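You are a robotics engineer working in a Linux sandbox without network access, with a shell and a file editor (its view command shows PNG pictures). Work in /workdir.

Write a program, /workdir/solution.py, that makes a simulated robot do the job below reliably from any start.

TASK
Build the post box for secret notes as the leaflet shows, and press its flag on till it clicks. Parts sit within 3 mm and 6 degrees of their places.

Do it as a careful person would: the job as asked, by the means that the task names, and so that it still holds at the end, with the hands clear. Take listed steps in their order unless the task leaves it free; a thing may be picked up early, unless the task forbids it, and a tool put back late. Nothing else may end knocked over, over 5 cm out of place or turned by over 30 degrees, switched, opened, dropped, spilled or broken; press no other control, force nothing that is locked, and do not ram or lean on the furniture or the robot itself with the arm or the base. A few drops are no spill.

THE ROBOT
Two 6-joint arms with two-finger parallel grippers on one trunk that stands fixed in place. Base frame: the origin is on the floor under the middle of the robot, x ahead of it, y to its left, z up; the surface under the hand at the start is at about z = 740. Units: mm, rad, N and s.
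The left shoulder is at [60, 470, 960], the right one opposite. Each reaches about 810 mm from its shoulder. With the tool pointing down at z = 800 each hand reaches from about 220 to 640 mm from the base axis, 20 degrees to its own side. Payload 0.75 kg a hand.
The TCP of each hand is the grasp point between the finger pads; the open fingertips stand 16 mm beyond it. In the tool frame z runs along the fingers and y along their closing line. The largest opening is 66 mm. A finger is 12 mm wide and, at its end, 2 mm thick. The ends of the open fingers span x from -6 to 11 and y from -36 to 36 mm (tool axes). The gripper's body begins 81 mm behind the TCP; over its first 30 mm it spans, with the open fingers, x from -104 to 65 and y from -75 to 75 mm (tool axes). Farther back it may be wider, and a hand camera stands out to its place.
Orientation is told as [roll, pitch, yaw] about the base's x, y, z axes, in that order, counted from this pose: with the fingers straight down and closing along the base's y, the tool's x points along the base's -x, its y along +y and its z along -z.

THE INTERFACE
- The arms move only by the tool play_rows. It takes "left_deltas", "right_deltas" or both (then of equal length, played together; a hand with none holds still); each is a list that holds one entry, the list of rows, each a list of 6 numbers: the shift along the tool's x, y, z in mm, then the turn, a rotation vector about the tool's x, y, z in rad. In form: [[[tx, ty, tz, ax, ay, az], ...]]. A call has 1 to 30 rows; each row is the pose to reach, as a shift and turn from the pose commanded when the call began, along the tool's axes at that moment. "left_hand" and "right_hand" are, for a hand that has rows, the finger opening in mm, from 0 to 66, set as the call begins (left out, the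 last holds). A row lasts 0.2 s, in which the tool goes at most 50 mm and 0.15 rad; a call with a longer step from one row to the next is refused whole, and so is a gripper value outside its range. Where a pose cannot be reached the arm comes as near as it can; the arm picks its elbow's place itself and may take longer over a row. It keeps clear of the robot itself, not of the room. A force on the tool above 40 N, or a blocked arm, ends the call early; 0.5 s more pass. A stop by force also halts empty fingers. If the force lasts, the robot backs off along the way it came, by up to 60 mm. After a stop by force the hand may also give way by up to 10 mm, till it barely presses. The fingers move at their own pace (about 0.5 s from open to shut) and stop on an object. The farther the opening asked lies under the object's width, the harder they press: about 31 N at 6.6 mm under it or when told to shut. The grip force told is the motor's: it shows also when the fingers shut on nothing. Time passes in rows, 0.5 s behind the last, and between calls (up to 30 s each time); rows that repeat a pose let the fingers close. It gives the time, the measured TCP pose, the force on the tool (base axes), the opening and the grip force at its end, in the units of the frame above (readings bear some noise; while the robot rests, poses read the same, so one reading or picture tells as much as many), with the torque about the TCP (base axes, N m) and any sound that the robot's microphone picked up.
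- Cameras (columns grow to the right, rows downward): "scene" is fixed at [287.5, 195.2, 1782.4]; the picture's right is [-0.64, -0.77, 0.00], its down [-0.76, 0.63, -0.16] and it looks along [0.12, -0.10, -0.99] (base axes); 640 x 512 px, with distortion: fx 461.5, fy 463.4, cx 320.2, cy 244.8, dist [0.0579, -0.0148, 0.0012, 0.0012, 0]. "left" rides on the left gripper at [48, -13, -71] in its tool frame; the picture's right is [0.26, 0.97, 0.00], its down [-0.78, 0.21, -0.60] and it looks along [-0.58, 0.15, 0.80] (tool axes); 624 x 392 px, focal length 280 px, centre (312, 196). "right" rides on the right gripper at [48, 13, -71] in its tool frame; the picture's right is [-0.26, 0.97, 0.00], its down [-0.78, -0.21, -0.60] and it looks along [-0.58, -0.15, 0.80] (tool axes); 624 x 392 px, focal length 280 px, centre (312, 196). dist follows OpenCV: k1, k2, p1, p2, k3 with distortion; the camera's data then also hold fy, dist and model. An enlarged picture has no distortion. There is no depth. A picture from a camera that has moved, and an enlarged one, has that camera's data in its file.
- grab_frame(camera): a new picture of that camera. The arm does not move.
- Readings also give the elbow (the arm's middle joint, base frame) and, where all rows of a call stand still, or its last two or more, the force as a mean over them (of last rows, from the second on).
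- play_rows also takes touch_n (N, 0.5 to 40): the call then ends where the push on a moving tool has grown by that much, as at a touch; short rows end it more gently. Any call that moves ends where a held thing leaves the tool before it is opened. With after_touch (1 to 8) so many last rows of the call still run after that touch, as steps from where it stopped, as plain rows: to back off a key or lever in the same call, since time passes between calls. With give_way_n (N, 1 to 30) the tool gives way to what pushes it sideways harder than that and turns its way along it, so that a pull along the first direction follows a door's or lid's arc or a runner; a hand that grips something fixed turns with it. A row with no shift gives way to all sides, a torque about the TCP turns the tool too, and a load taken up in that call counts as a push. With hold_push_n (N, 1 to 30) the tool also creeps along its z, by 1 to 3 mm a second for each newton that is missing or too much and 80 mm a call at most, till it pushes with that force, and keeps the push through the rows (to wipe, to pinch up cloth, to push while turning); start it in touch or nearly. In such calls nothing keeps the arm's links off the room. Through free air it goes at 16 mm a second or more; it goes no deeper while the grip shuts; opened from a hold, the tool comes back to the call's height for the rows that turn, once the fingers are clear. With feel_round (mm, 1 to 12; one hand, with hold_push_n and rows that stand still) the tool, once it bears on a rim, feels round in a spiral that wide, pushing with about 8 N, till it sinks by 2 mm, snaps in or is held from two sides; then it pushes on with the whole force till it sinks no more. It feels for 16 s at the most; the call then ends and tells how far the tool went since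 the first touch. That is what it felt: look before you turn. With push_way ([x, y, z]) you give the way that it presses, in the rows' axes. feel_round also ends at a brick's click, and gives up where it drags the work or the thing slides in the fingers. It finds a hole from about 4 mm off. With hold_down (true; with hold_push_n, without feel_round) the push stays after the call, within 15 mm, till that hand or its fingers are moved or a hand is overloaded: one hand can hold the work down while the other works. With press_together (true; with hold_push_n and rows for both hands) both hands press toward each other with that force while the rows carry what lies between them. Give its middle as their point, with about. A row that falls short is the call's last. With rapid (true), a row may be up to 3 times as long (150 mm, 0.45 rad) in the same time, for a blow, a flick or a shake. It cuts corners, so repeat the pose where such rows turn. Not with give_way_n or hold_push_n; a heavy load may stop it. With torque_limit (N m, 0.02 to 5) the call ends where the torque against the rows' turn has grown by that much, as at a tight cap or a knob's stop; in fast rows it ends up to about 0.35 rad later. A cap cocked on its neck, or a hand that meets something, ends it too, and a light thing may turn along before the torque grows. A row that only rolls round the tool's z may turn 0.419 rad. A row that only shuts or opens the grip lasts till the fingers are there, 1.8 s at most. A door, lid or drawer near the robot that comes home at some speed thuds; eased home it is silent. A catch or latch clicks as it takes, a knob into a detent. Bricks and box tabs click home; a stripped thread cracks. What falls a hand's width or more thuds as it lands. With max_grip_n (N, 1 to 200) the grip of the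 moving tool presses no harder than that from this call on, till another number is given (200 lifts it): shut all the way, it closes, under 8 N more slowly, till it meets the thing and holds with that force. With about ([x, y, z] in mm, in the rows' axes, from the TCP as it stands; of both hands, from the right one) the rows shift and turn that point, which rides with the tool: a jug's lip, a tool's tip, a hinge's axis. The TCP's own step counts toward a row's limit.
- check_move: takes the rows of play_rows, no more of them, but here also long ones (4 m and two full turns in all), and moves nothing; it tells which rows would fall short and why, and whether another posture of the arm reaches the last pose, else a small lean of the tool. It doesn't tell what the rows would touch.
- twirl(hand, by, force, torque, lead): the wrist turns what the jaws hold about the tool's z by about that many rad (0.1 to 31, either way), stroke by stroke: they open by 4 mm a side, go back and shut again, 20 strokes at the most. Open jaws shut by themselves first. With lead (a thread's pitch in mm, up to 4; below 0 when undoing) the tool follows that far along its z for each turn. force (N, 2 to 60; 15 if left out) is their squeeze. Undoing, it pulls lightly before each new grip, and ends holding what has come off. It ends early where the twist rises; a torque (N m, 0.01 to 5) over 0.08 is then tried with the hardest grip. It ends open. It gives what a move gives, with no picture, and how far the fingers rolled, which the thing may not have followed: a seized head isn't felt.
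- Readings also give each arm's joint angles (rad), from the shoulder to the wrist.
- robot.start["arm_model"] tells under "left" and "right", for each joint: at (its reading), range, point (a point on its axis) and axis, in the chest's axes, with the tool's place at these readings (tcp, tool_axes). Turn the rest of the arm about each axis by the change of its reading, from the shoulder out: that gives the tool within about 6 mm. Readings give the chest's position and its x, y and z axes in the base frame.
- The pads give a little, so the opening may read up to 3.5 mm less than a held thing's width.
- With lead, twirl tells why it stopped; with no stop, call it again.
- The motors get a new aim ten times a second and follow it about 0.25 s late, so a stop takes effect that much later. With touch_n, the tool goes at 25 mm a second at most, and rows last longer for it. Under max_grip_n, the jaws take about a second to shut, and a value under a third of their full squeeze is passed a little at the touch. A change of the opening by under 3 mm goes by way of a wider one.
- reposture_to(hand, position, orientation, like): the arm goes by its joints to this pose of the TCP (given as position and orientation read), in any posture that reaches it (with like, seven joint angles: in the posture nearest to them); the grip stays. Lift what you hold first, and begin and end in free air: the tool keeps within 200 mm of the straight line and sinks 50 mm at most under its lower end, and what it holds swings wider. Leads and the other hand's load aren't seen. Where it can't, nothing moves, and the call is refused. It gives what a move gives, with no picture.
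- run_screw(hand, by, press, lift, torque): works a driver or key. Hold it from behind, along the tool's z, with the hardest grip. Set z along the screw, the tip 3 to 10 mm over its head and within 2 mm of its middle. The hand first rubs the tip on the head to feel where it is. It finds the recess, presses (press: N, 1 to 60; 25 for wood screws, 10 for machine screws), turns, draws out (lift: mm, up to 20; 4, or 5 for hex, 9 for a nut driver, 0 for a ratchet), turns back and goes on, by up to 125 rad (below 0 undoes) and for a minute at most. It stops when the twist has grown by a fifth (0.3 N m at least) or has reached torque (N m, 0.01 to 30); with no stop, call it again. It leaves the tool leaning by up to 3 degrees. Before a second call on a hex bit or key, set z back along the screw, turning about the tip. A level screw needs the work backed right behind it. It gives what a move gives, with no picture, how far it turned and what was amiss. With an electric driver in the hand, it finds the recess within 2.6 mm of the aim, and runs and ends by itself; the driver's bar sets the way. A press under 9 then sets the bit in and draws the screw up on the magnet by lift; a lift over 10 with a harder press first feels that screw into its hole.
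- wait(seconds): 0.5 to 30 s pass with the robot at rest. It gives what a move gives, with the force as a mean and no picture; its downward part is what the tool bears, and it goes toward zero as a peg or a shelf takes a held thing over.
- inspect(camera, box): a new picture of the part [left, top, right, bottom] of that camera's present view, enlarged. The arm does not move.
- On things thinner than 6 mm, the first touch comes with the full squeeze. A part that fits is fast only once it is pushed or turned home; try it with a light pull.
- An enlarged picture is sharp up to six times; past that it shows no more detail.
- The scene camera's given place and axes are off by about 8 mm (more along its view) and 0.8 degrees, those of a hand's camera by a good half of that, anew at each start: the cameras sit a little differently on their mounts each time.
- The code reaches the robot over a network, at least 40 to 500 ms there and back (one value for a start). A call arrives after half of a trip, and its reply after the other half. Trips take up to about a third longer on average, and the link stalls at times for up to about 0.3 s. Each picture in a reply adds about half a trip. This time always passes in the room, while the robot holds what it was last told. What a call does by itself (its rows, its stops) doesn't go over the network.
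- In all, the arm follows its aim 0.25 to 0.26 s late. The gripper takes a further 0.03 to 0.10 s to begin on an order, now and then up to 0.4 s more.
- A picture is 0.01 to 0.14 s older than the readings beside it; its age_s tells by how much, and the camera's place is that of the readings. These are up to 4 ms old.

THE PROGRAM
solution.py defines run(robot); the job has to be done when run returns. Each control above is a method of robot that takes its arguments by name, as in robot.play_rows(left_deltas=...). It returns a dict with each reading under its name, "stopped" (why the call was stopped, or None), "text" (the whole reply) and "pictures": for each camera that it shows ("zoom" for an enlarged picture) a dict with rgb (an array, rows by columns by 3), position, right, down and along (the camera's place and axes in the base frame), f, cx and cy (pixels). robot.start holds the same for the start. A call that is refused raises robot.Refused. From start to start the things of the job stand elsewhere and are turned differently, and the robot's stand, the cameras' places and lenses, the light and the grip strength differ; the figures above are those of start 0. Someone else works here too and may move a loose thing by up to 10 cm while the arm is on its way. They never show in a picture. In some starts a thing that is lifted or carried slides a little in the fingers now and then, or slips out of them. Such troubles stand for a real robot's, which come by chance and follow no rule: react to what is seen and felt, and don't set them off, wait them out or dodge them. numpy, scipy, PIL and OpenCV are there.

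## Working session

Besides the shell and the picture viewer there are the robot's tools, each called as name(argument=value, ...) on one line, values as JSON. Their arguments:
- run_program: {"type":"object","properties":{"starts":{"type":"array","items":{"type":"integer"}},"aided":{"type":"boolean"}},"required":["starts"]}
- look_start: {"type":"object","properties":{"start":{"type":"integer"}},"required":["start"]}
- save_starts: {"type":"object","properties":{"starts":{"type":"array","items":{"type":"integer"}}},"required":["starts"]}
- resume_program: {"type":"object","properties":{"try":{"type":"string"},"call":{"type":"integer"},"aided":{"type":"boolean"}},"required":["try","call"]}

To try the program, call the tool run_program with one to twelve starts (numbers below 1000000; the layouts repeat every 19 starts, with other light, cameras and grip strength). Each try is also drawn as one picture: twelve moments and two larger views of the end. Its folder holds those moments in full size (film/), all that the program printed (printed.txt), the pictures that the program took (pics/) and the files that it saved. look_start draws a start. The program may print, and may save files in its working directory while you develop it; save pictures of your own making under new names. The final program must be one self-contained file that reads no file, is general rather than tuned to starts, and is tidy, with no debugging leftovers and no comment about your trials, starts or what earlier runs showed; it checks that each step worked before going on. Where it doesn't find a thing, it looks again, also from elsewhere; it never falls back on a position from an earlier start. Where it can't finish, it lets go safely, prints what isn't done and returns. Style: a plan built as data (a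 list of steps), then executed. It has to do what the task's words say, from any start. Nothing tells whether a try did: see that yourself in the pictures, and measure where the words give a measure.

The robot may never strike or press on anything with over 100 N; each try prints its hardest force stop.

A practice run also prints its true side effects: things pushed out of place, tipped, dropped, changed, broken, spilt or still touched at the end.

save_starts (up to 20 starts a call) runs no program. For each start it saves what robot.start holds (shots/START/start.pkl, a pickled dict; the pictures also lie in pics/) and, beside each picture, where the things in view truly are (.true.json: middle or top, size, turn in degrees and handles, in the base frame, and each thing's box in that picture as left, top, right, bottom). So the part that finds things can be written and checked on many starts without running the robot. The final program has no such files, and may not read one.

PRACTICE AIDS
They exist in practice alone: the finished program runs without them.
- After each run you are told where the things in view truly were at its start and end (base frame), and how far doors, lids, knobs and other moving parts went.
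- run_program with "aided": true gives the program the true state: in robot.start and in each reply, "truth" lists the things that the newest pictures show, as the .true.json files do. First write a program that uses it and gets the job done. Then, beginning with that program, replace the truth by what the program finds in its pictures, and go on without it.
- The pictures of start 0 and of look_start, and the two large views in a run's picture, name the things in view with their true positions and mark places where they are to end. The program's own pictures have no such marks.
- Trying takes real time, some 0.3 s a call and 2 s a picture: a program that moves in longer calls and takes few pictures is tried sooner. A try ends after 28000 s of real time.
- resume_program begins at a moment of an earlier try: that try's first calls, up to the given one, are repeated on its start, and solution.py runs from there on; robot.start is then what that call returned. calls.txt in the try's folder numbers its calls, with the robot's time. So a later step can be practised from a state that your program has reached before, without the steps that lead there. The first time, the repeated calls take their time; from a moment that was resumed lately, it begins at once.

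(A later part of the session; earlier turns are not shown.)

```bash
cd /workdir; sed -n 1020,1560p solution.py
```

```text
GRASPS = {kind: grasps_of(kind) for kind in [*SEATS, "base"]}
# How a part may lie on the table, and the grasps with which it is stood up again.
LYING = {"post": [pose((-45, 0, 10), pitch(QUARTER)) @ way for way in FOUR_WAYS],
         "flag": [pose((-25, 0, 9), pitch(QUARTER) @ spin(roll)) for roll in (-0.35, np.pi + 0.35)], "roof": []}
RIGHTING = {"post": [Grasp((0, 0, z), 14, k * QUARTER, side * tilt, opening, 20, abs(z - 62) / 40 + 9 - opening / 4)
                     for z in (14, 45, 62, 76) for k in range(4) for side in (-1, 1) for opening in (36, 27)
                     for tilt in (0.9, 1.05, 1.2, 1.35, QUARTER)],
            "flag": [Grasp((0, 0, 11), 14, k * np.pi / 8, tilt, 34, 18)
                     for k in range(16) for tilt in (0.8, 0.87, QUARTER)]}
END_FOR_END = pose((0, 0, POST_HEIGHT), np.array([[0, 1, 0], [1, 0, 0], [0, 0, -1.0]]))  # leaves a post as it is
WORKSITE = np.array([330.0, 0.0])  # where both arms work best


def drawn_back(frame, distance):
    return frame @ pose((0, 0, -distance))


def strain(distance):
    """The cost of working with the wrist this far from the shoulder, where the arm grows unsteady."""
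    return np.where(distance < REACH - 4, (np.maximum(distance - 520, 0) / 60) ** 2, np.inf)


def room(frame, grasp, bodies):
    """Whether the hand has room to come to this frame, or to leave it, along its fingers."""
    return all(clearance(drawn_back(frame, back), grasp.opening, bodies) > 2.5 for back in (0, 25))


def can_take(arm, frame, grasp, others):
    """Whether the arm can grip a part that lies at this frame."""
    tool = frame @ grasp.frame
    return (tool[2, 2] < -0.5 and abs(tool[2, 1]) < 0.6 and arm.reaches(tool, 2)
            and arm.reaches(drawn_back(tool, STANDOFF)) and room(tool, grasp, others))


def takings(arms, part, others):
    """The arms and grasps with which a part can be picked up where it is."""
    grasps = RIGHTING.get(part.kind, []) if tilt_of(part.frame) > 0.6 else GRASPS[part.kind]
    return [(arm, grasp) for arm in arms for grasp in grasps if can_take(arm, part.frame, grasp, others)
            and hand_shape(grasp.width + 1).distance(apply(inv(grasp.frame), part.shape.sparse)).min() > 0]


def pennant_cost(arm, grasp):
    """The cost of holding the flag so that the hand's camera can't tell well where its pennant points."""
    x, y, _ = apply(grasp.frame, arm.mount[:3, 3])
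    return min(2 * abs(abs(math.atan2(x, y)) - 0.6), 1.2)


def seating_cost(arm, grasp, kind, target, others):
    """The cost of bringing a part, held this way, down into the target pose; infinite if it can't be done."""
    tool = target @ grasp.frame
    high = shifted(tool, UP * (DEPTH[kind] + HOVER / 2))
    if not (arm.reaches(tool, 4) and arm.reaches(high, 4) and room(tool, grasp, others)):
        return np.inf
    return grasp.cost + float(strain(norm(arm.wrist(high)))) + (pennant_cost(arm, grasp) if kind == "flag" else 0)


def reach_costs(places, ways):
    """The least cost of a task on the base, with that at each of the places (x, y, yaw).
    The ways to do it are given as (arm, cost, tool frame on the base)."""
    cosine, sine, best = np.cos(places[:, 2]), np.sin(places[:, 2]), np.full(len(places), 50.0)
    wrists = {(arm, *np.round((frame[:3, 3] - HAND * frame[:3, 2]) / 6) * 6): cost
              for arm, cost, frame in sorted(ways, key=lambda way: -way[1])}
    for (arm, x, y, z), cost in wrists.items():
        distance = np.sqrt((places[:, 0] + cosine * x - sine * y - arm.shoulder[0]) ** 2
                           + (places[:, 1] + sine * x + cosine * y - arm.shoulder[1]) ** 2
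                           + (TABLE + z - arm.shoulder[2]) ** 2)
        best = np.minimum(best, cost + np.minimum(strain(distance), OUT_OF_REACH + np.abs(distance - REACH) / 15))
    return best


def footprint(body):
    """Points round a thing's outline on the table."""
    return np.unique(np.round(apply(body.frame, body.shape.sparse)[:, :2] / 4), axis=0) * 4


def gaps(places, half, points):
    """How near the points come to a square of this half width at each of the places (x, y, yaw)."""
    x, y = points[:, 0] - places[..., :1], points[:, 1] - places[..., 1:2]
    cosine, sine = np.cos(places[..., 2:]), np.sin(places[..., 2:])
    along, across = np.abs(cosine * x + sine * y) - half, np.abs(cosine * y - sine * x) - half
    outside = np.hypot(np.maximum(along, 0), np.maximum(across, 0))
    return (outside + np.minimum(np.maximum(along, across), 0)).min(-1, initial=1000.0)

# ---------------------------------------------------------------- the table

AREA = np.stack(np.meshgrid(np.arange(200.0, 860, 4), np.arange(-420.0, 460, 4), indexing="ij"), -1)


def seat_priors(parts):
    """The play that parts have in their holders."""
    play = {"post": ((0.25, 0.25, 0.15), (0.008, 0.008, 0.012)), "rack": ((0.4, 0.8, 0.2), (0.003, 0.02, 0.005))}
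    return [Prior(part, *play.get(part.kind, play.get(part.holder.kind, ((0.8, 0.8, 0.4), 0.01))),
                  part.holder, part.seat) for part in parts]


class Table:
    """What is known of the things on the table, and what the arms can do with them."""

    def __init__(self, arms):
        self.arms = arms
        self.things, self.fixtures, self.base = [], [PLATFORM], None
        self.clutter = np.zeros((0, 2))  # spots that aren't bare table, besides the things
        self.edge = 0.0  # where the table begins
        self.setbacks, self.dice = 0, np.random.default_rng(0)

    def whim(self):
        """A little to add to a cost, so that a new try after a setback goes another way."""
        return self.dice.uniform(0, 0.5 * self.setbacks)

    @property
    def free_arms(self):
        return [arm for arm in self.arms if not arm.load]

    @property
    def standing(self):
        """The things that rest on the table itself."""
        return [thing for thing in self.things if not thing.holder and all(arm.load is not thing for arm in self.arms)]

    def group(self, body):
        """The base or rack that a body belongs to, or the body itself, followed by all that sits in it."""
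        root = body.holder or body
        return [root] + [thing for thing in self.things if thing.holder is root]

    @property
    def box(self):
        return self.group(self.base)

    def loose(self, kind):
        return [thing for thing in self.things if thing.kind == kind and not thing.home]

    def besides(self, *bodies):
        return [body for body in self.things + self.fixtures if body not in bodies]

    def put(self, body, frame):
        """Notes that a body, with all that sits in it, is now at this frame."""
        body.frame = frame
        for member in self.group(body)[1:]:
            member.frame = frame @ member.seat

    def near_clutter(self, frame, opening):
        """Whether a hand at this frame comes low over something whose height isn't known, or off the map."""
        corners, spots = apply(frame, hand_shape(opening).points), self.clutter[self.clutter[:, 0] > self.edge + 12]
        low = corners[(corners[:, 2] < TABLE + 60) & (corners[:, 0] > self.edge - 10), :2]
        return bool((norm(low[:, None] - spots, axis=2) < 22).any() or (np.abs(low[:, 1]) > -AREA[0, 0, 1]).any())

    def open_seats(self, kind):
        filled = [thing.seat[:3, 3] for thing in self.things if thing.home]
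        return [seat for seat in SEATS[kind] if all(norm(seat[0][:3, 3] - place) > 5 for place in filled)]

    def ways(self, kind):
        """The arms, parts and grasps with which a loose part of this kind is held, or else can be picked up."""
        held = [(arm, arm.load, arm.grasp.at(inv(arm.grip))) for arm in self.arms if arm.load]
        askew = [part for part in self.loose(kind) if part.holder is self.base]
        return [way for way in held if way[1].kind == kind] or [
            (arm, part, grasp) for part in askew or self.loose(kind)
            for arm, grasp in takings(self.free_arms, part, self.besides(part))]

    def choose(self, kind, ways):
        """The cost, arm, part, grasp and seat for the next part of this kind.
        The hardest of the handy seats comes first, and the parts that hem the base in."""
        choices = []
        for seat in self.open_seats(kind):
            options = [(seating_cost(arm, grasp, kind, self.base.frame @ frame, self.besides(part)),
                        arm, part, grasp, frame) for arm, part, grasp in ways for frame in seat]
            options.sort(key=lambda o: o[0] + norm(o[2].position - self.base.position) / 500 + self.whim())
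            choices += options[:1]
        return min(choices, key=lambda choice: choice[0] if choice[0] > HANDY else -choice[0], default=(np.inf,))

    def building_costs(self, places, kind, handy):
        """How awkward it is to finish the box with the base at each of the places.
        While the next kind isn't handy, it counts the more the more setbacks it has had."""
        total = np.zeros(len(places))
        for later in filter(self.loose, SEATS):
            if later == "flag":
                ways = list(itertools.product(self.arms, GRASPS[later]))
            else:
                ways = [(arm, grasp) for arm in self.arms for grasp in GRASPS[later]
                        if any(arm.reaches(part.frame @ grasp.frame, 8) for part in self.loose(later))]
                ways = [(arm, arm.grasp.at(inv(arm.grip))) for arm in self.arms
                        if arm.load and arm.load.kind == later != "post"] or ways
            lift = pose(UP * (DEPTH[later] + HOVER / 2))
            weight = 1 + self.setbacks * (not handy) if later == kind else 0.5 if kind == "post" else 1
            for seat in SEATS[later] if later == "post" else self.open_seats(later):
                total += weight * reach_costs(
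                    places, [(arm, grasp.cost, lift @ frame @ grasp.frame) for arm, grasp in ways for frame in seat])
        return total

    def choose_front(self, places, kind, handy):
        """Makes the best side the base's front, as long as no wall is in. Gives the least building costs."""
        fronts = 1 if any(part.kind in WALLS for part in self.box) else 4
        turned = np.vstack([places + (0, 0, k * QUARTER) for k in range(fronts)])
        costs = self.building_costs(turned, kind, handy).reshape(fronts, -1)
        way = FOUR_WAYS[costs[:, norm(places - place_of(self.base.frame), axis=1).argmin()].argmin()]
        self.base.frame = self.base.frame @ way
        for part in self.box[1:]:
            part.seat = inv(way) @ part.seat
        return costs.min(0)

    def handles(self):
        """The arms, parts and grasps by which the base might be slid: by a socket's rim or by a part in it."""
        grasps = [(self.base, grasp) for grasp in GRASPS["base"]]
        grasps += [(part, grasp.through(part.seat)) for part in self.box[1:] for grasp in GRASPS[part.kind]
                   if grasp.cost < 1 and part.home]
        return [(arm, part, grasp) for arm in self.free_arms for part, grasp in grasps]

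    def slide_path(self, kind, handy, stuck):
        """If the building gets much easier with the base elsewhere: the frames on the way there,
        and the parts that have to be cleared off it. Stuck parts are gone round."""
        here, steps = place_of(self.base.frame), np.array([12.5, 12.5, 0.2])
        low, high = (np.array([(305, -230, 0), (max(here[0] + 30, 560), 230, 0)]) - here) / steps
        cells = grid(*(np.arange(min(math.ceil(low[i]), 0), max(high[i], 0) + 0.1) for i in (0, 1)), np.arange(-4, 5))
        places, start = here + cells * steps, norm(cells, axis=1).argmin()
        costs, away = self.choose_front(places, kind, handy), norm(cells * steps * (1, 1, 80), axis=1)
        grips = reach_costs(places, [(arm, grasp.cost, grasp.frame) for arm, _, grasp in self.handles()])
        tolls, crossed = np.where(grips < OUT_OF_REACH, (1 + grips / 4) / 400, np.inf), {}
        for thing in [None] + [thing for thing in self.standing if thing is not self.base]:
            gap = gaps(places, 62, self.clutter if thing is None else footprint(thing))
            if thing is None or thing.kind == "rack":
                blocked = gap < np.minimum(gap[start] - 2 + 0.05 * away, 5)
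                tolls += np.where(blocked, np.inf, np.maximum(18 - gap, 0) ** 2 / 12000)
            else:
                crossed[thing] = gap < np.minimum(gap[start] - 2 + 0.25 * away, 18)
                tolls += np.where(crossed[thing], np.inf if handy or thing in stuck else 1 / 120, 0)
        a, b = KDTree(cells).query_pairs(1.8, output_type="ndarray").T
        lengths = norm((places[a] - places[b]) * (1, 1, 80), axis=1) * np.minimum(tolls[a] + tolls[b], 100) / 2
        efforts, parents = dijkstra(coo_matrix((lengths, (a, b)), (len(cells),) * 2), False, start, True)
        totals = costs + efforts + 30 * tolls
        nodes = [totals.argmin()]
        if not totals[nodes[0]] < costs[start] - (2.0 if handy else 0.6) or \
                (handy and costs[nodes[0]] > costs.min() + 2.5):
            return [], []
        while nodes[0] != start:
            nodes.insert(0, parents[nodes[0]])
        path = gaussian_filter1d(np.pad(cells[nodes], ((3, 3), (0, 0)), "edge"), 1.3, axis=0, mode="nearest")
        return ([upright(*place) for place in place_of(self.base.frame) + path * steps],
                [thing for thing in crossed if crossed[thing][nodes].any()])

    def best_handle(self, path):
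        """The arm and grasp that take the base farthest along a path, and that part of the path."""
        others, options = self.besides(*self.box), []
        for arm, part, grasp in self.handles():
            if can_take(arm, self.base.frame, grasp, self.besides(part)):
                frames = list(itertools.takewhile(lambda frame: arm.reaches(frame @ grasp.frame, 2) and clearance(
                    frame @ grasp.frame, grasp.width, others) > 3, path))
                while frames and not can_take(arm, frames[-1], grasp, others):
                    frames.pop()
                if len(frames) > 5:
                    cost = grasp.cost + max(strain(norm(arm.wrist(frame @ grasp.frame))) for frame in frames)
                    options.append((cost + 4 * (1 - len(frames) / len(path)) + (len(frames) < len(path)),
                                    arm, grasp, frames))
        return min(options, key=lambda option: option[0] + self.whim())[1:] if options else None

    def in_the_way(self, part):
        """Whether a small part stands where the box is to be built, too near it to be picked up later."""
        site = WORKSITE if self.loose("post") else self.base.position[:2]
        return norm(part.position[:2] - site) < 165

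    def onward(self, part):
        """The best costs, arms and grasps with which a part could be built in now, if its kind comes next."""
        if part.kind != next(filter(self.loose, SEATS)):
            return []
        ways = [(seating_cost(arm, grasp, part.kind, self.base.frame @ frame, self.besides(part)), arm, grasp)
< truncated lines 264-275 >
....array([norm(places[:, :2] - each.shoulder[:2], axis=1) for each in self.arms])
        crowding = sum(np.maximum(200 - norm(places[:, :2] - site, axis=1), 0)
                       for site in (WORKSITE, self.base.position[:2], *(frame[:2, 3] for frame in path[-1:])))
        costs = np.abs(far.min(0) - 440) / 100 - np.minimum(free, 70) / 25 + crowding / 20 \
            + norm(places[:, :2] - part.position[:2], axis=1) / 400
        for frame in path:
            free = np.minimum(free, norm(places[:, :2] - frame[:2, 3], axis=1) - 62)
        lift = max(2.6 - clearance(upright(0, 0, 0) @ rest @ grasp.frame, grasp.opening, []), 0)
        if lift > (6 if arm.load else 0):
            return None

        def awkwardness(frame):
            pointing_away = frame[:2, 2] @ (frame[:2, 3] - arm.shoulder[:2])
            return abs(norm(arm.wrist(frame @ grasp.frame)) - 400) + pointing_away

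        def possible(frame):
            tool = shifted(frame @ grasp.frame, UP * lift)
            return all(arm.reaches(back, 8) and not self.near_clutter(back, grasp.opening)
                       and clearance(back, grasp.opening, others) > 2.5
                       for back in (tool, drawn_back(tool, 55), shifted(tool, UP * 60)))

        def later(frame):
            """How much harder than at best it is to build the part in from there."""
            return next((cost - onward[0][0] for cost, taker, way in onward
                         if taker.reaches(frame @ way.frame, 10) and can_take(taker, frame, way, others)),
                        3.0 if onward else 0.0)

        others, onward, best = self.besides(part), [] if path else self.onward(part), (np.inf, None)
        for i in sorted(np.flatnonzero(free > 22), key=lambda i: costs[i])[:200]:
            frames = [upright(*places[i, :2], yaw) @ rest for yaw in np.arange(12) * np.pi / 6]
            for frame in sorted(frames, key=awkwardness):
                if costs[i] < best[0] - 0.3 and possible(frame) and costs[i] + later(frame) < best[0] - 0.3:
                    best = costs[i] + later(frame), frame
        return best[1]

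    def resting_place(self, arm, part, grasp, path=()):
        """Where a part that is held this way can be put down: upright if that can be done, else on its side."""
        rests = [np.eye(4)] + [rest for rest in LYING.get(part.kind, []) if (rest @ grasp.frame)[2, 2] < -0.6]
        frames = (self.spare_place(arm, part, grasp, path, rest) for rest in rests)
        return next((frame for frame in frames if frame is not None), None)

    def easiest(self, part):
        """The best few arms and grasps with which a part can be picked up."""
        def cost(arm, grasp):
            tool = part.frame @ grasp.frame
            return grasp.cost + strain(norm(arm.wrist(tool))) + 6 * self.near_clutter(tool, grasp.opening) + self.whim()

        return sorted(takings(self.free_arms, part, self.besides(part)), key=lambda way: cost(*way))[:20]

    def clearing(self, parts, path=()):
        """The arm, part and grasp with which one of the parts can be moved to a free spot."""
        ways = ((arm, part, grasp) for part in parts for arm, grasp in self.easiest(part))
        return next((way for way in ways if self.spare_place(*way, path) is not None), None)

    def righting(self, part):
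        """The arm, part and grasp with which a fallen part can be stood up, or at least laid on a free spot."""
        for _ in range(2):
            for place, (arm, grasp) in itertools.product((self.spare_place, self.resting_place), self.easiest(part)):
                if place(arm, part, grasp) is not None:
                    return arm, part, grasp
            if part.kind == "post":
                part.frame = part.frame @ END_FOR_END
        return None


# ---------------------------------------------------------------- finding things

AREA_CORNERS = grid((220, 780), (-380, 420), (TABLE,))
# How each thing looks from afar: its colour, half its width, its middle's height, and the turn that looks the same.
BLOBS = {"base": (WOOD, 60, 12, QUARTER), "rack": (WHITE, 55, 12, np.pi), "roof": (RED, 55, 12, QUARTER),
         "post": (WOOD, 10, 45, 2 * np.pi), "flag": (WHITE, 9, 9, 2 * np.pi)}
ENOUGH = {"base": 0.6, "rack": 0.5, "roof": 0.6, "post": 0.63, "flag": 0.58}  # share of its edges that must be seen
LOOSE = (20, 20, 15), (0.2, 0.2, 0.3)  # the spreads of a fallen part's pose
NOTCH = grid((6.5, 7.5, 8.5), (-1, 0, 1), (POST_HEIGHT,))
PENNANT = np.array([(x, y, z) for x in (-0.5, 0.5) for y, z in PENNANT_OUTLINE])


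def from_above(view, mask, height):
    """A mask of a picture as a map of the table, taking all that it shows to be at this height."""
    pixels = view.project(np.dstack([AREA, np.full(AREA.shape[:2], TABLE + height)]))
    return mask[view.index(pixels)] & view.inside(pixels, 0)


def covered_by(view, bodies, margin):
    """The part of a picture that the bodies take up, with a margin in mm."""
    mask = np.zeros(view.robot.shape, np.uint8)
    for body in bodies:
        hull = cv2.convexHull(np.round(view.project(apply(body.frame, body.shape.points))).astype(np.int32))
        cv2.fillPoly(mask, [hull], 1)
        cv2.polylines(mask, [hull], True, 1, int(2 * margin * view.scale(body.middle)) + 1)
    return mask > 0


def grooves_facing(view, post):
    """The frame of a post, turned about its axis to where its grooves are seen."""
    def notch(frame):
        spots = [view.project(apply(frame, NOTCH + (0, y, 0))) for y in (-5.5, 0, 5.5)]
        left, middle, right = np.log(view.sample(np.array(spots)).mean(1) + 20)
        return min(norm(middle - left), norm(middle - right), 0.6)

    frames = [post.frame @ way for way in FOUR_WAYS]
    notches = np.array([notch(frame) for frame in frames])
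    scores = notches + np.roll(notches, -1)
    return frames[scores.argmax()] if scores.max() > scores[0] + 0.15 else post.frame


def pennant_facing(view, flag, most=180):
    """The frame of the flag, turned about its axis by up to most degrees till its pennant covers the most yellow."""
    gains = view.yellowness - np.where(view.robot, 0.2, 0.35)

    def gain(frame):
        hull = cv2.convexHull(np.round(view.project(apply(frame, PENNANT)) * 16).astype(np.int32))
        return gains[cv2.fillConvexPoly(np.zeros(gains.shape, np.uint8), hull, 1, cv2.LINE_8, 4) > 0].sum()

    frames = [flag.frame @ pose(rotation=spin(angle)) for angle in np.radians(np.arange(-most, most))]
    scores = gaussian_filter1d([gain(frame) for frame in frames], 1.5) / view.scale(flag.middle) ** 2
    return frames[scores.argmax()] if scores.max() > 3 else flag.frame


def variants(part):
    """Poses that a fallen part might have instead: tipped up or down, and rolled about its axis."""
    across = unit(np.cross(part.frame[:3, 2] + (1e-6, 0, 0), UP))
    return [about(part.middle, across * tip) @ part.frame @ way for tip in (0, -0.2, 0.2, -0.45, 0.45)
            for way in FOUR_WAYS[:4 if part.kind == "post" else 1]]


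class Lookout(Table):
    """Gets the arms about and finds the things with the cameras."""

    def __init__(self, robot):
        super().__init__([Arm(robot, name) for name in ("left", "right")])
        self.arms[0].partner, self.arms[1].partner = self.arms[::-1]
        self.scene = Eye(robot, "scene")

    def travel(self, arm, goal, opening=None):
        floor = max(thing.corners[:, 2].max() for thing in self.things + [PLATFORM] if thing is not arm.load) + 22
        arm.follow(arm.route(goal, floor), opening=opening)

    def park(self, arm, azimuth=0.0):
        rest = pose(arm.shoulder + spin(azimuth) @ (240, 0, 40), spin(azimuth) @ DOWNWARD)
        if norm(arm.tool[:3, 3] - rest[:3, 3]) > 40:
            self.travel(arm, rest)

    def clear_the_view(self):
        """Parks the arms where they hide least of the table from the scene camera."""
        eye = self.scene.camera[:3, 3]

        def aside(arm, azimuth):
            hand = arm.shoulder + grid((0,), (0,), (40, 140, 240, 300)) + spin(azimuth)[:, 0] * 240
            shadow = eye + (hand - eye) * (TABLE - eye[2]) / np.minimum(hand[:, 2:] - eye[2], -20)
            return min((np.abs(shadow[:, :2] - (470, 20)) - (240, 340)).max(1).min(), 100)

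        for arm in self.arms:
            self.park(arm, max((0.0, -1.4 * arm.side), key=lambda azimuth: aside(arm, azimuth)))

    def outlooks(self):
        """The cameras to search with, each brought to its place when its turn comes."""
        self.clear_the_view()
        yield self.scene
        for across, elevation in ((0, 1.0), (170, 1.15), (-120, 0.85)):
            for arm in self.free_arms:
                target = np.array([450, across * arm.side, TABLE])
                toward = target - arm.shoulder
                self.park(arm.partner)
                self.travel(arm, arm.viewpoint(target, 400, math.atan2(toward[1], toward[0]), elevation), opening=OPEN)
                yield arm

    def locate(self, view, root, guesses, reach, others, spreads):
        """Fits a thing, with all that sits in it, to a view. The guessed frames are first slid by up to reach mm."""
        group, best = self.group(root), None

        def slid(frame, reach):
            self.put(root, frame)
            shift, merit = slide(view, [Contour(view, body, others) for body in group], reach * view.scale(root.middle))
            seen = view.at_height(view.project(root.middle) + shift, root.middle[2])
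            return merit, shifted(frame, seen - root.middle)

        def fitted(reaches):
            prior = Prior(root, *spreads, pivot=pose(root.shape.middle, root.frame[:3, :3].T))
            return Fit([view], group, [prior, *seat_priors(group[1:])], others, reaches)

        for _, frame in sorted((slid(guess, reach) for guess in guesses), key=lambda entry: -entry[0])[:5]:
            self.put(root, slid(frame, 8)[1])
            fit = fitted((12, 8, 6, 4, 3, 2))
            if root.kind in ("post", "flag") and tilt_of(root.frame) < 0.3:
                root.frame = (grooves_facing if root.kind == "post" else pennant_facing)(view, root)
                fit = fitted((8, 5, 3, 2))
            if best is None or fit.evidence > best[0]:
                best = fit.evidence, fit, Poses(*group)
            if best[0] > 0.78:
                break
        best[2].restore()
        return best[1]

    def sight(self, eye, root, guesses, reach, others):
        """Takes a close picture of a thing near the guessed frames and stands it on the table where it is seen.
        Tells how well it is seen."""
        self.put(root, guesses[0])
        view = eye.picture(np.vstack([body.corners for body in self.group(root)]), reach + 10)
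        fit = self.locate(view, root, guesses, reach, others, ((20, 20, 10), (0.02, 0.02, 0.3)))
        self.put(root, upright(*view.at_height(view.project(root.position), TABLE)[:2], yaw_of(root.frame)))
        crowded = any(norm(root.position - other.position) < 0.9 * (BLOBS[root.kind][1] + BLOBS[other.kind][1])
                      for other in others if other.kind in BLOBS and not other.holder)
        return 0.0 if crowded else fit.evidence

    def blobs(self, view, root, known):
        """The spots of the table where a picture shows the colours of a thing, apart from the known things."""
        colour, half, height, _ = BLOBS[root.kind]
        colours = [colour] + [part.shape.colour for part in self.group(root)[1:]]
        mask = view.masks[colours].any(0) & ~covered_by(view, known, 4)
        height = 45 if len(colours) > 1 else height
        filled = np.mean([from_above(view, mask, height * share) for share in (0.25, 0.6, 1, 1.4, 1.75)], 0) ** 2
        score = gaussian_filter(filled, half / 7) - 1.3 * gaussian_filter(filled, half / 2.5)
        for _ in range(5):
            spot = AREA[np.unravel_index(score.argmax(), score.shape)]
            if score.max() > 0.02:
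                yield spot
            score[norm(AREA - spot, axis=2) < max(1.3 * half, 25)] = 0

    def seek(self, eye, view, root, known):
        """Searches a view of the table for a thing; tells whether it was found. A part that isn't plainly seen
        to stand is also sought as fallen, first round its last known place."""
        if root.kind not in BLOBS:
            return False
        (_, half, _, period), was = BLOBS[root.kind], root.frame
        yaws = np.arange(-period / 2, period / 2, 1.0 if root.kind == "flag" else min(3.5 / half, 0.2)) + yaw_of(was)
        spots, best = list(self.blobs(view, root, known)), (ENOUGH[root.kind], was)
        for spot in spots:
            support = self.sight(eye, root, [upright(*spot, yaw) for yaw in yaws], 20 + half / 2, known)
            best = max(best, (support, root.frame), key=lambda entry: entry[0])
            if support > ENOUGH[root.kind] + 0.1:
                break
        if root.kind in LYING and was[0, 3] > 0:
            for spot, reach in [(was[:2, 3], 130)] + [(spot, 50) for spot in spots]:
                if best[0] < ENOUGH[root.kind] + 0.1:
                    support = self.sight_fallen(eye, root, spot, reach, known)
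                    best = max(best, (support, root.frame), key=lambda entry: entry[0])
        self.put(root, best[1])
        return best[1] is not was

    def sight_fallen(self, eye, part, spot, reach, others):
        """Looks round a spot for a part that lies, or stands on something; tells how well it is seen."""
        guesses = [upright(*spot, yaw, TABLE + BASE_TOP) @ rest
                   for yaw in np.arange(32) * np.pi / 16 for rest in [np.eye(4), *LYING[part.kind]]]
        view = eye.picture(grid(spot[:1], spot[1:], (TABLE, TABLE + 60)), reach + 40)
        self.locate(view, part, guesses, reach, others, LOOSE)
        fit = self.locate(eye.picture(part.corners, 25), part, variants(part), 12, others, LOOSE)
        return 0.0 if part.overlaps(others) else fit.evidence

    def look_at(self, arm, part, others, earlier=()):
        """Brings a hand's camera to where it has a good view of a part, unlike the earlier views."""
        points = apply(part.frame, part.shape.sparse)

        def drawbacks(frame):
            eye = (frame @ arm.mount)[:3, 3]
            alike = sum(unit(eye - part.middle) @ unit(view.camera.position - part.middle) for view in earlier)
            hidden = np.any([other.hides(points, eye, 0) for other in others], 0).mean()
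            return 3 * hidden + 2 * alike + norm(eye - part.middle) / 400 - unit(eye - part.middle)[2] + self.whim() / 2

        self.park(arm.partner)
        self.travel(arm, min(self.viewpoints(arm, part.middle), key=drawbacks), OPEN)

    def two_views(self, part, others, points, margin):
        """Pictures of some points, taken by the nearest free hand from two sides that show a part well."""
        arm, views = min(self.free_arms, key=lambda arm: norm(part.middle - arm.shoulder)), []
        for _ in range(2):
            self.look_at(arm, part, others, views)
```

```bash
cd /workdir; sed -n 1560,1900p solution.py
```

```text
            self.look_at(arm, part, others, views)
            views.append(arm.picture(points, margin))
        return views

    def study(self, part, others):
        """Measures a fallen part from two sides; tells whether it is there."""
        views, best = self.two_views(part, others, part.corners, 35), (0.0, part.frame)
        others, second = [*others, *(arm.body() for arm in self.arms)], views[1].camera.frame
        for first in views:
            views[1].camera.frame, part.frame = second, best[1]
            self.locate(first, part, variants(part), 25, others, LOOSE)
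            priors = [Prior(part, 15, 0.3, pivot=pose(part.shape.middle)), Prior(views[1].camera, 1.5, 0.004)]
            fit = Fit(views, [part], priors, others, (12, 8, 6, 4, 3, 2), [[part]], 15)
            merit = min(fit.evidence, *(fit.support(view=view) + 0.05 for view in views))
            best = max(best, (merit, part.frame), key=lambda entry: entry[0])
        part.frame = best[1]
        return best[0] > 0.55 and not part.overlaps(others)

    def name_walls(self, eye, rack):
        """Finds which wall stands in which slot of the rack; tells whether all four are there."""
        self.put(rack, upright(*rack.position[:2], wrap(yaw_of(rack.frame), np.pi)))
        walls, kinds = self.group(rack)[1:], []
        view = eye.picture(np.vstack([body.corners for body in (rack, *walls)]), 15)
        for wall in walls:
            points = apply(wall.frame, grid((0,), np.arange(-28, 29, 4), (55, 62, 68, 72, 74)))
            spots = view.index(view.project(points))
            kinds.append(max(WALLS, key=lambda kind: view.masks[SHAPES[kind].colour][spots].mean()))
        if sorted(kinds) != sorted([*WALLS, "blue wall"]):
            return False
        for wall, kind in zip(walls, kinds):
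            wall.kind, wall.shape = kind, SHAPES[kind]
        return True

    def map_clutter(self, view):
        """Notes what else lies on the table, or may lie there unseen.
        What lies far off is taken to lean back from its front edge."""
        bare = view.masks[GREEN] | covered_by(view, self.things, 8)
        taken = cv2.morphologyEx(from_above(view, ~bare, 0).astype(np.uint8), cv2.MORPH_OPEN, np.ones((4, 4))) > 0
        seen = from_above(view, np.ones_like(bare), 0)
        self.clutter = AREA[::3, ::3][(taken | ~seen)[::3, ::3]]
        self.edge = AREA[np.argmax(taken.sum(1) < 0.5 * seen.sum(1)), 0, 0]
        deep = cv2.morphologyEx(taken.astype(np.uint8), cv2.MORPH_OPEN, np.ones((15, 10))) > 0
        boxes = []
        for strip in range(0, AREA.shape[1], 12):
            spots = AREA[100:, strip:strip + 12][deep[100:, strip:strip + 12]]
            if len(spots):
                (x, low), high = spots.min(0), spots[:, 1].max()
                boxes += [((x + back, low, TABLE), (x + 200, high, TABLE + top))
                          for back, top in ((0, 50), (25, 110), (60, 280))]
        self.fixtures = [PLATFORM] + ([Body("stand", np.eye(4), block_shape(boxes))] if boxes else [])

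    def survey(self):
        """Makes sure where all things on the table are: first from the scene camera, then from the hands."""
        missing = self.standing

        def known():
            return [thing for thing in self.things if (thing.holder or thing) not in missing]

        for eye in self.outlooks():
            for root in [root for root in missing if root.seen and not root.fallen]:
                was, others = root.frame, self.besides(*self.group(root), *self.fixtures)
                others = [thing for thing in others if (thing.holder or thing).seen]
                if self.sight(eye, root, [was], 14, others) > ENOUGH[root.kind]:
                    missing.remove(root)
                else:
                    self.put(root, was)
            view, fallen = eye.picture(AREA_CORNERS, 20) if missing or eye is self.scene else None, {}
            for root in list(missing):
                was = root.frame
                unnamed = any(part.kind == "wall" for part in self.group(root))
                if self.seek(eye, view, root, known()) and (not unnamed or self.name_walls(eye, root)):
                    root.seen = True
                    missing.remove(root)
                    if root.fallen:
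                        fallen[root] = was
            if eye is self.scene:
                self.map_clutter(view)
            for part, was in fallen.items():
                if not self.study(part, [thing for thing in known() if thing is not part]):
                    part.frame = was
                    missing.append(part)
                elif part.kind == "post":
                    part.frame = min(part.frame, part.frame @ END_FOR_END, key=lambda foot: norm((foot - was)[:2, 3]))
            if not missing:
                return
        raise Trouble("can't find the " + " and the ".join(root.kind for root in missing))

    def find_parts(self):
        self.things = [Body(kind, upright(0, 0, 0)) for kind in ("base", "rack", "roof", *["post"] * 4, "flag")]
        self.base, rack = self.things[:2]
        for seat in RACK_SEATS:
            self.things.append(Body("wall", rack.frame @ seat))
            self.things[-1].holder, self.things[-1].seat = rack, seat
        self.survey()

    def viewpoints(self, arm, target):
        """The frames from which an arm's camera can look at a point."""
        toward = target - arm.shoulder
        frames = [arm.viewpoint(target, distance, math.atan2(toward[1], toward[0]) + swing, elevation)
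                  for distance, swing, elevation in grid((220, 260, 300, 350), np.linspace(-1.5, 1.5, 11),
                                                         np.linspace(0.55, 1.15, 5))]
        frames = [frame for frame in frames if arm.reaches(frame, 12) and arm.lowest(frame) > TABLE + 125
                  and clearance(frame, OPEN, self.fixtures) > 40]
        if not frames:
            raise Trouble("no place to look from")
        return frames

    def postures(self, arm):
        """Seven very different postures from which an arm's camera sees the base."""
        frames = self.viewpoints(arm, self.base.middle)
        joints = np.array([arm.inverse(frame) for frame in frames]) * (1, 1, 1, 1, 1, 0.5)
        chosen = [norm(joints - joints.mean(0), axis=1).argmin()]
        while len(chosen) < 7:
            chosen.append(norm(joints[:, None] - joints[chosen], axis=2).min(1).argmax())
        return [frames[i] for i in chosen[:1] + sorted(chosen[1:], key=lambda i: joints[i, 5])]

    def tune_arms(self):
        """Calibrates the arms and their cameras on the base, and brings the scene camera in line with them."""
        found, sightings, misfits = self.base.frame, [], []
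        self.clear_the_view()
        in_scene = self.sight(self.scene, self.base, [found], 30, self.besides(self.base, *self.fixtures)) > 0.4
        first = self.base.frame = self.base.frame if in_scene else found
        start = {body: body.frame for body in self.things}
        for arm in self.arms:
            self.park(arm.partner)
            for frame in self.postures(arm):
                self.travel(arm, frame)
                view = arm.picture(self.base.corners, 45 if sum(s.arm is arm for s in sightings) < 2 else 15)
                prior = Prior(view.camera, 20, 0.08)
                aim_camera(view, [self.base], self.things, 55, np.arange(-2, 3) * 0.04, (-0.06, 0, 0.06))
                fit = Fit([view], [self.base], [prior], self.things, (10, 7, 5, 4, 3, 2, 2))
                if fit.support() > 0.5:
                    sightings.append(Sighting(arm, self.base, fit, view))
                    misfits = calibrate(self.arms, sightings)
                    for body, was in start.items():
                        body.frame = self.base.frame @ inv(first) @ was
        tuned = self.base.frame
        if in_scene:
            self.scene.mount = tuned @ inv(first) @ self.scene.mount
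        self.survey()
        if norm(difference(self.base.frame, tuned) * (1, 1, 1, 0, 0, 100)) > 4:
            raise Trouble("the base has been moved")
        if any(sum(s.arm is arm and misfit < 4 for s, misfit in zip(sightings, misfits)) < 5 for arm in self.arms):
            raise Trouble("the hands' cameras don't agree on the base")


# ---------------------------------------------------------------- the job

# How a part may slip between the pads: shifts along the tool's axes and a swing about the closing line.
SLIPS = grid(np.arange(-5, 6) * 1.5, (-1, 0, 1), np.arange(-4, 9) * 1.5, np.arange(-12, 13) * 0.03)
SLIP_FRAMES = np.array([pose(slip[:3], pitch(slip[3])) for slip in SLIPS])
WOBBLE = {"roof": (0.03, 0.08, 0.05), "flag": (0.008, 0.08, 0.02)}  # round things may also turn in the fingers


def slipped_frames(views, arm, others):
    """The few frames that the held part most likely has, going by the pictures."""
    frames = arm.tool @ inv(arm.grasp.frame) @ arm.grasp.pinch @ SLIP_FRAMES @ inv(arm.grasp.pinch)
    merits = sum(edge_merits(view, arm.load, others, frames) for view in views)
    merits -= 0.03 * norm(SLIPS / (6, 2, 8, 0.2), axis=1)
    for _ in range(4):
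        yield frames[merits.argmax()]
        merits[norm((SLIPS - SLIPS[merits.argmax()]) / (2.5, 2.5, 2.5, 0.06), axis=1) < 1.3] = -np.inf


class Job(Lookout):
    """The steps that build the box."""

    # picking up and putting down

    def spot(self, arm, part):
        """Looks at a part from the hand, if need be again from farther back, and corrects its pose.
        Tells whether it is there."""
        root, was = part.holder or part, (part.holder or part).frame
        spreads = (10, 10, 1), (0.004, 0.004, 0.05 if part.kind == "flag" else 0.15)
        guesses = [nudged(was, np.array([x, y, 0, 0, 0, yaw]))
                   for x, y, yaw in grid((0, -12, 12), (0, -12, 12), (0, -0.05, 0.05))]
        for back in (0, 70):
            if back:
                arm.move(arm.raised(drawn_back(arm.tool, back), TABLE))
            view = arm.picture(np.vstack([body.corners for body in self.group(part)]), 25)
            fit = self.locate(view, root, guesses, 10, [*self.things, arm.body()], spreads)
            if min(fit.support(), fit.support([part])) > 0.5:
                return True
            self.put(root, was)
        return False

    def seize(self, arm, part, grasp):
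        """Closes the fingers on a part."""
        self.park(arm.partner)
        self.travel(arm, drawn_back(part.frame @ grasp.frame, STANDOFF), opening=OPEN)
        if not self.spot(arm, part):
            raise Trouble(f"the {part.kind} is not where it was")
        tool = part.frame @ grasp.frame
        if norm(rotvec(tool[:3, :3].T @ arm.tool[:3, :3])) > 0.3 or not arm.reaches(tool, -4):
            raise Trouble(f"the {part.kind} doesn't stand as it seemed to")
        arm.grasp = grasp
        if part.kind == "base" and grasp.pinch[2, 3] < BASE_TOP:
            arm.move(shifted(tool, UP * 30), 10, opening=grasp.opening)
            arm.settle(shifted(tool, UP * 30), 2.0)
            arm.plumb(-6, 1.0)
            for height in (20, 16, 13, 10, 5, 0):
                if arm.tool[2, 3] > tool[2, 3] + height:
                    arm.sink(shifted(tool, UP * height), (0, 0, 16))
        else:
            arm.move(drawn_back(tool, 50), opening=grasp.opening)
            arm.settle(drawn_back(tool, 42), 1.5)
            arm.move(tool, 4)
            arm.settle(tool, (1.0, 1.0, 1.3), tries=4 * (norm(arm.tool[:3, 3] - tool[:3, 3]) < 7))
        if norm(arm.tool[:3, 3] - tool[:3, 3]) > 5.5:
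            raise Trouble(f"the fingers met something at the {part.kind}")
        arm.fingers(0)
        if abs(arm.width - grasp.width + 1) > min(3.5, grasp.width / 2):
            raise Trouble(f"the fingers missed the {part.kind}")
        slip = difference(inv(arm.tool) @ part.frame @ grasp.pinch, inv(grasp.frame) @ grasp.pinch)
        arm.grip = nudged(inv(grasp.frame) @ grasp.pinch, slip * (1, 0, 1, 0, 1, 0)) @ inv(grasp.pinch)
        arm.opening = grasp.width

    def pick(self, arm, part, grasp):
        self.seize(arm, part, grasp)
        arm.load, arm.clicked, part.holder = part, False, None
        arm.move(shifted(arm.tool, UP * 25), 6)

    def let_go(self, arm):
        """Opens the fingers and draws them back."""
        arm.load = None
        arm.fingers(arm.grasp.opening)
        arm.move(drawn_back(arm.tool, 55), 6)
        arm.grasp = None

    def put_down(self, arm, path=()):
        """Puts the held part on a free spot, off the base's path."""
        part, grasp = arm.load, arm.grasp.at(inv(arm.grip))
        frame = self.resting_place(arm, part, grasp, path)
        if frame is None:
            hanging = pose(rotation=DOWNWARD) @ arm.grip
            rest = shifted(hanging, -UP * apply(hanging, part.shape.points)[:, 2].min())
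            frame = self.spare_place(arm, part, grasp, (), rest)
        if frame is None:
            raise Trouble(f"no room to put the {part.kind} down")

        def offset():
            return part.middle - apply(frame, part.shape.middle)

        self.park(arm.partner)
        self.travel(arm, shifted(frame, UP * 28) @ inv(arm.grip))
        arm.settle(shifted(frame, UP * 23) @ inv(arm.grip), 3.0)
        arm.plumb(12 - offset()[2], 1.5)
        idle = arm.force[2]
        for _ in range(12):
            if offset()[2] < -6 or arm.force[2] > idle + (2.5 if offset()[2] < 3 else 6):
                break
            arm.plumb(-2.5, 0.5)
        part.frame = shifted(frame, offset() * (1, 1, 0))
        self.let_go(arm)
        self.look_at(arm, part, self.besides(part))
        if not self.spot(arm, part):
            raise Trouble(f"the {part.kind} doesn't stand where it was put")
        part.frame = shifted(part.frame, UP * (frame[2, 3] - part.position[2]))

    def stand_up(self):
        """Stands fallen parts up again, as far as they can be reached."""
        for part in self.standing * 2:
            way = self.righting(part) if part.kind in LYING and part.fallen else None
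            if way:
                self.pick(*way)
                self.put_down(way[0])

    def move_aside(self, parts, path=()):
        """Moves one of the parts to where it is out of the way and easily taken; tells whether it could."""
        way = self.clearing(parts, path)
        if way:
            self.pick(*way)
            self.put_down(way[0], path)
        return bool(way)

    def slide_base(self, arm, grasp, path):
        """Draws the base along a path, the gripped spot lifted a little."""
        self.seize(arm, self.base, grasp)
        here = upright(*place_of(self.base.frame))
        grip = inv(here) @ arm.tool
        tools = [arm.tool] + [shifted(frame @ grip, UP * 3) for frame in (here, *path[3:])]
        arm.follow([step for start, end in itertools.pairwise(tools) for step in line(start, end, 3)])
        arm.settle(path[-1] @ grip, 3.0)
        self.put(self.base, upright(*place_of(arm.tool @ inv(grip))))
        self.let_go(arm)
        arm.fingers(OPEN)
        if not self.spot(arm, self.base):
            raise Trouble("the base did not come along")

    def make_room(self, kind):
        """Clears the flag away and slides the base as needed; gives the choice for the next part of this kind."""
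        self.lay_down(kind)
        if kind not in ("roof", "flag") and len(self.free_arms) == 2:
            self.move_aside([flag for flag in self.loose("flag") if self.in_the_way(flag)])
        stuck, choice = [], self.choose(kind, self.ways(kind))
        for _ in range(10 * (kind != "flag")):
            path, blockers = self.slide_path(kind, choice[0] <= HANDY, stuck)
            handle = self.best_handle(path) if path and not blockers else None
            if handle:
                self.slide_base(*handle)
            elif blockers and not self.move_aside(blockers, path):
                stuck += blockers
            choice = self.choose(kind, self.ways(kind))
            if not handle and not blockers:
                break
        if choice[0] > 2 and kind not in WALLS:
            holders = [arm for arm in self.arms if arm.load]
            if holders:
                self.put_down(holders[0])
            else:
                self.move_aside(self.loose(kind))
            choice = self.choose(kind, self.ways(kind))
        if choice[0] == np.inf:
            raise Trouble(f"no way to bring the {kind} to its seat")
        return choice

    # putting in

    def target(self, kind, seat):
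        """Where a seat is, going by the parts that it enters."""
        holders = [thing for thing in self.box[1:] if thing.kind == ("roof" if kind == "flag" else "post")]
        if kind == "post":
            return self.base.frame @ seat
        if kind in WALLS:
            holders = sorted(holders, key=lambda post: norm(post.seat[:3, 3] - seat[:3, 3]))[:2]
        top = (0, 0, KNOB_TOP if kind == "flag" else POST_HEIGHT)
        ideal = np.array([apply(self.base.frame @ holder.seat, top) for holder in holders])
        actual = np.array([apply(holder.frame, top) for holder in holders])
        arms = ideal - ideal.mean(0)
        twist = np.cross(arms, actual - ideal)[:, 2].sum() / max((arms ** 2).sum(), 1)
        return nudged(self.base.frame @ seat, np.r_[(actual - ideal).mean(0), 0, 0, twist])

    def watch(self, arm, seat):
        """Brings the other hand's camera to where it sees the held part enter its seat."""
        watcher, kind = arm.partner, arm.load.kind
        target = self.base.frame @ seat
        corners = rectangle(*FOOT[kind]) + rectangle(*np.add(FOOT[kind], 5))
        mouth = apply(target, [(x, y, DEPTH[kind] + 1) for x, y in corners])
        hands = [arm.body(), arm.body(target @ inv(arm.grip))]
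        middle = mouth.mean(0) + UP * (0 if kind in ("roof", "flag") else 20)
        toward = middle - watcher.shoulder
```

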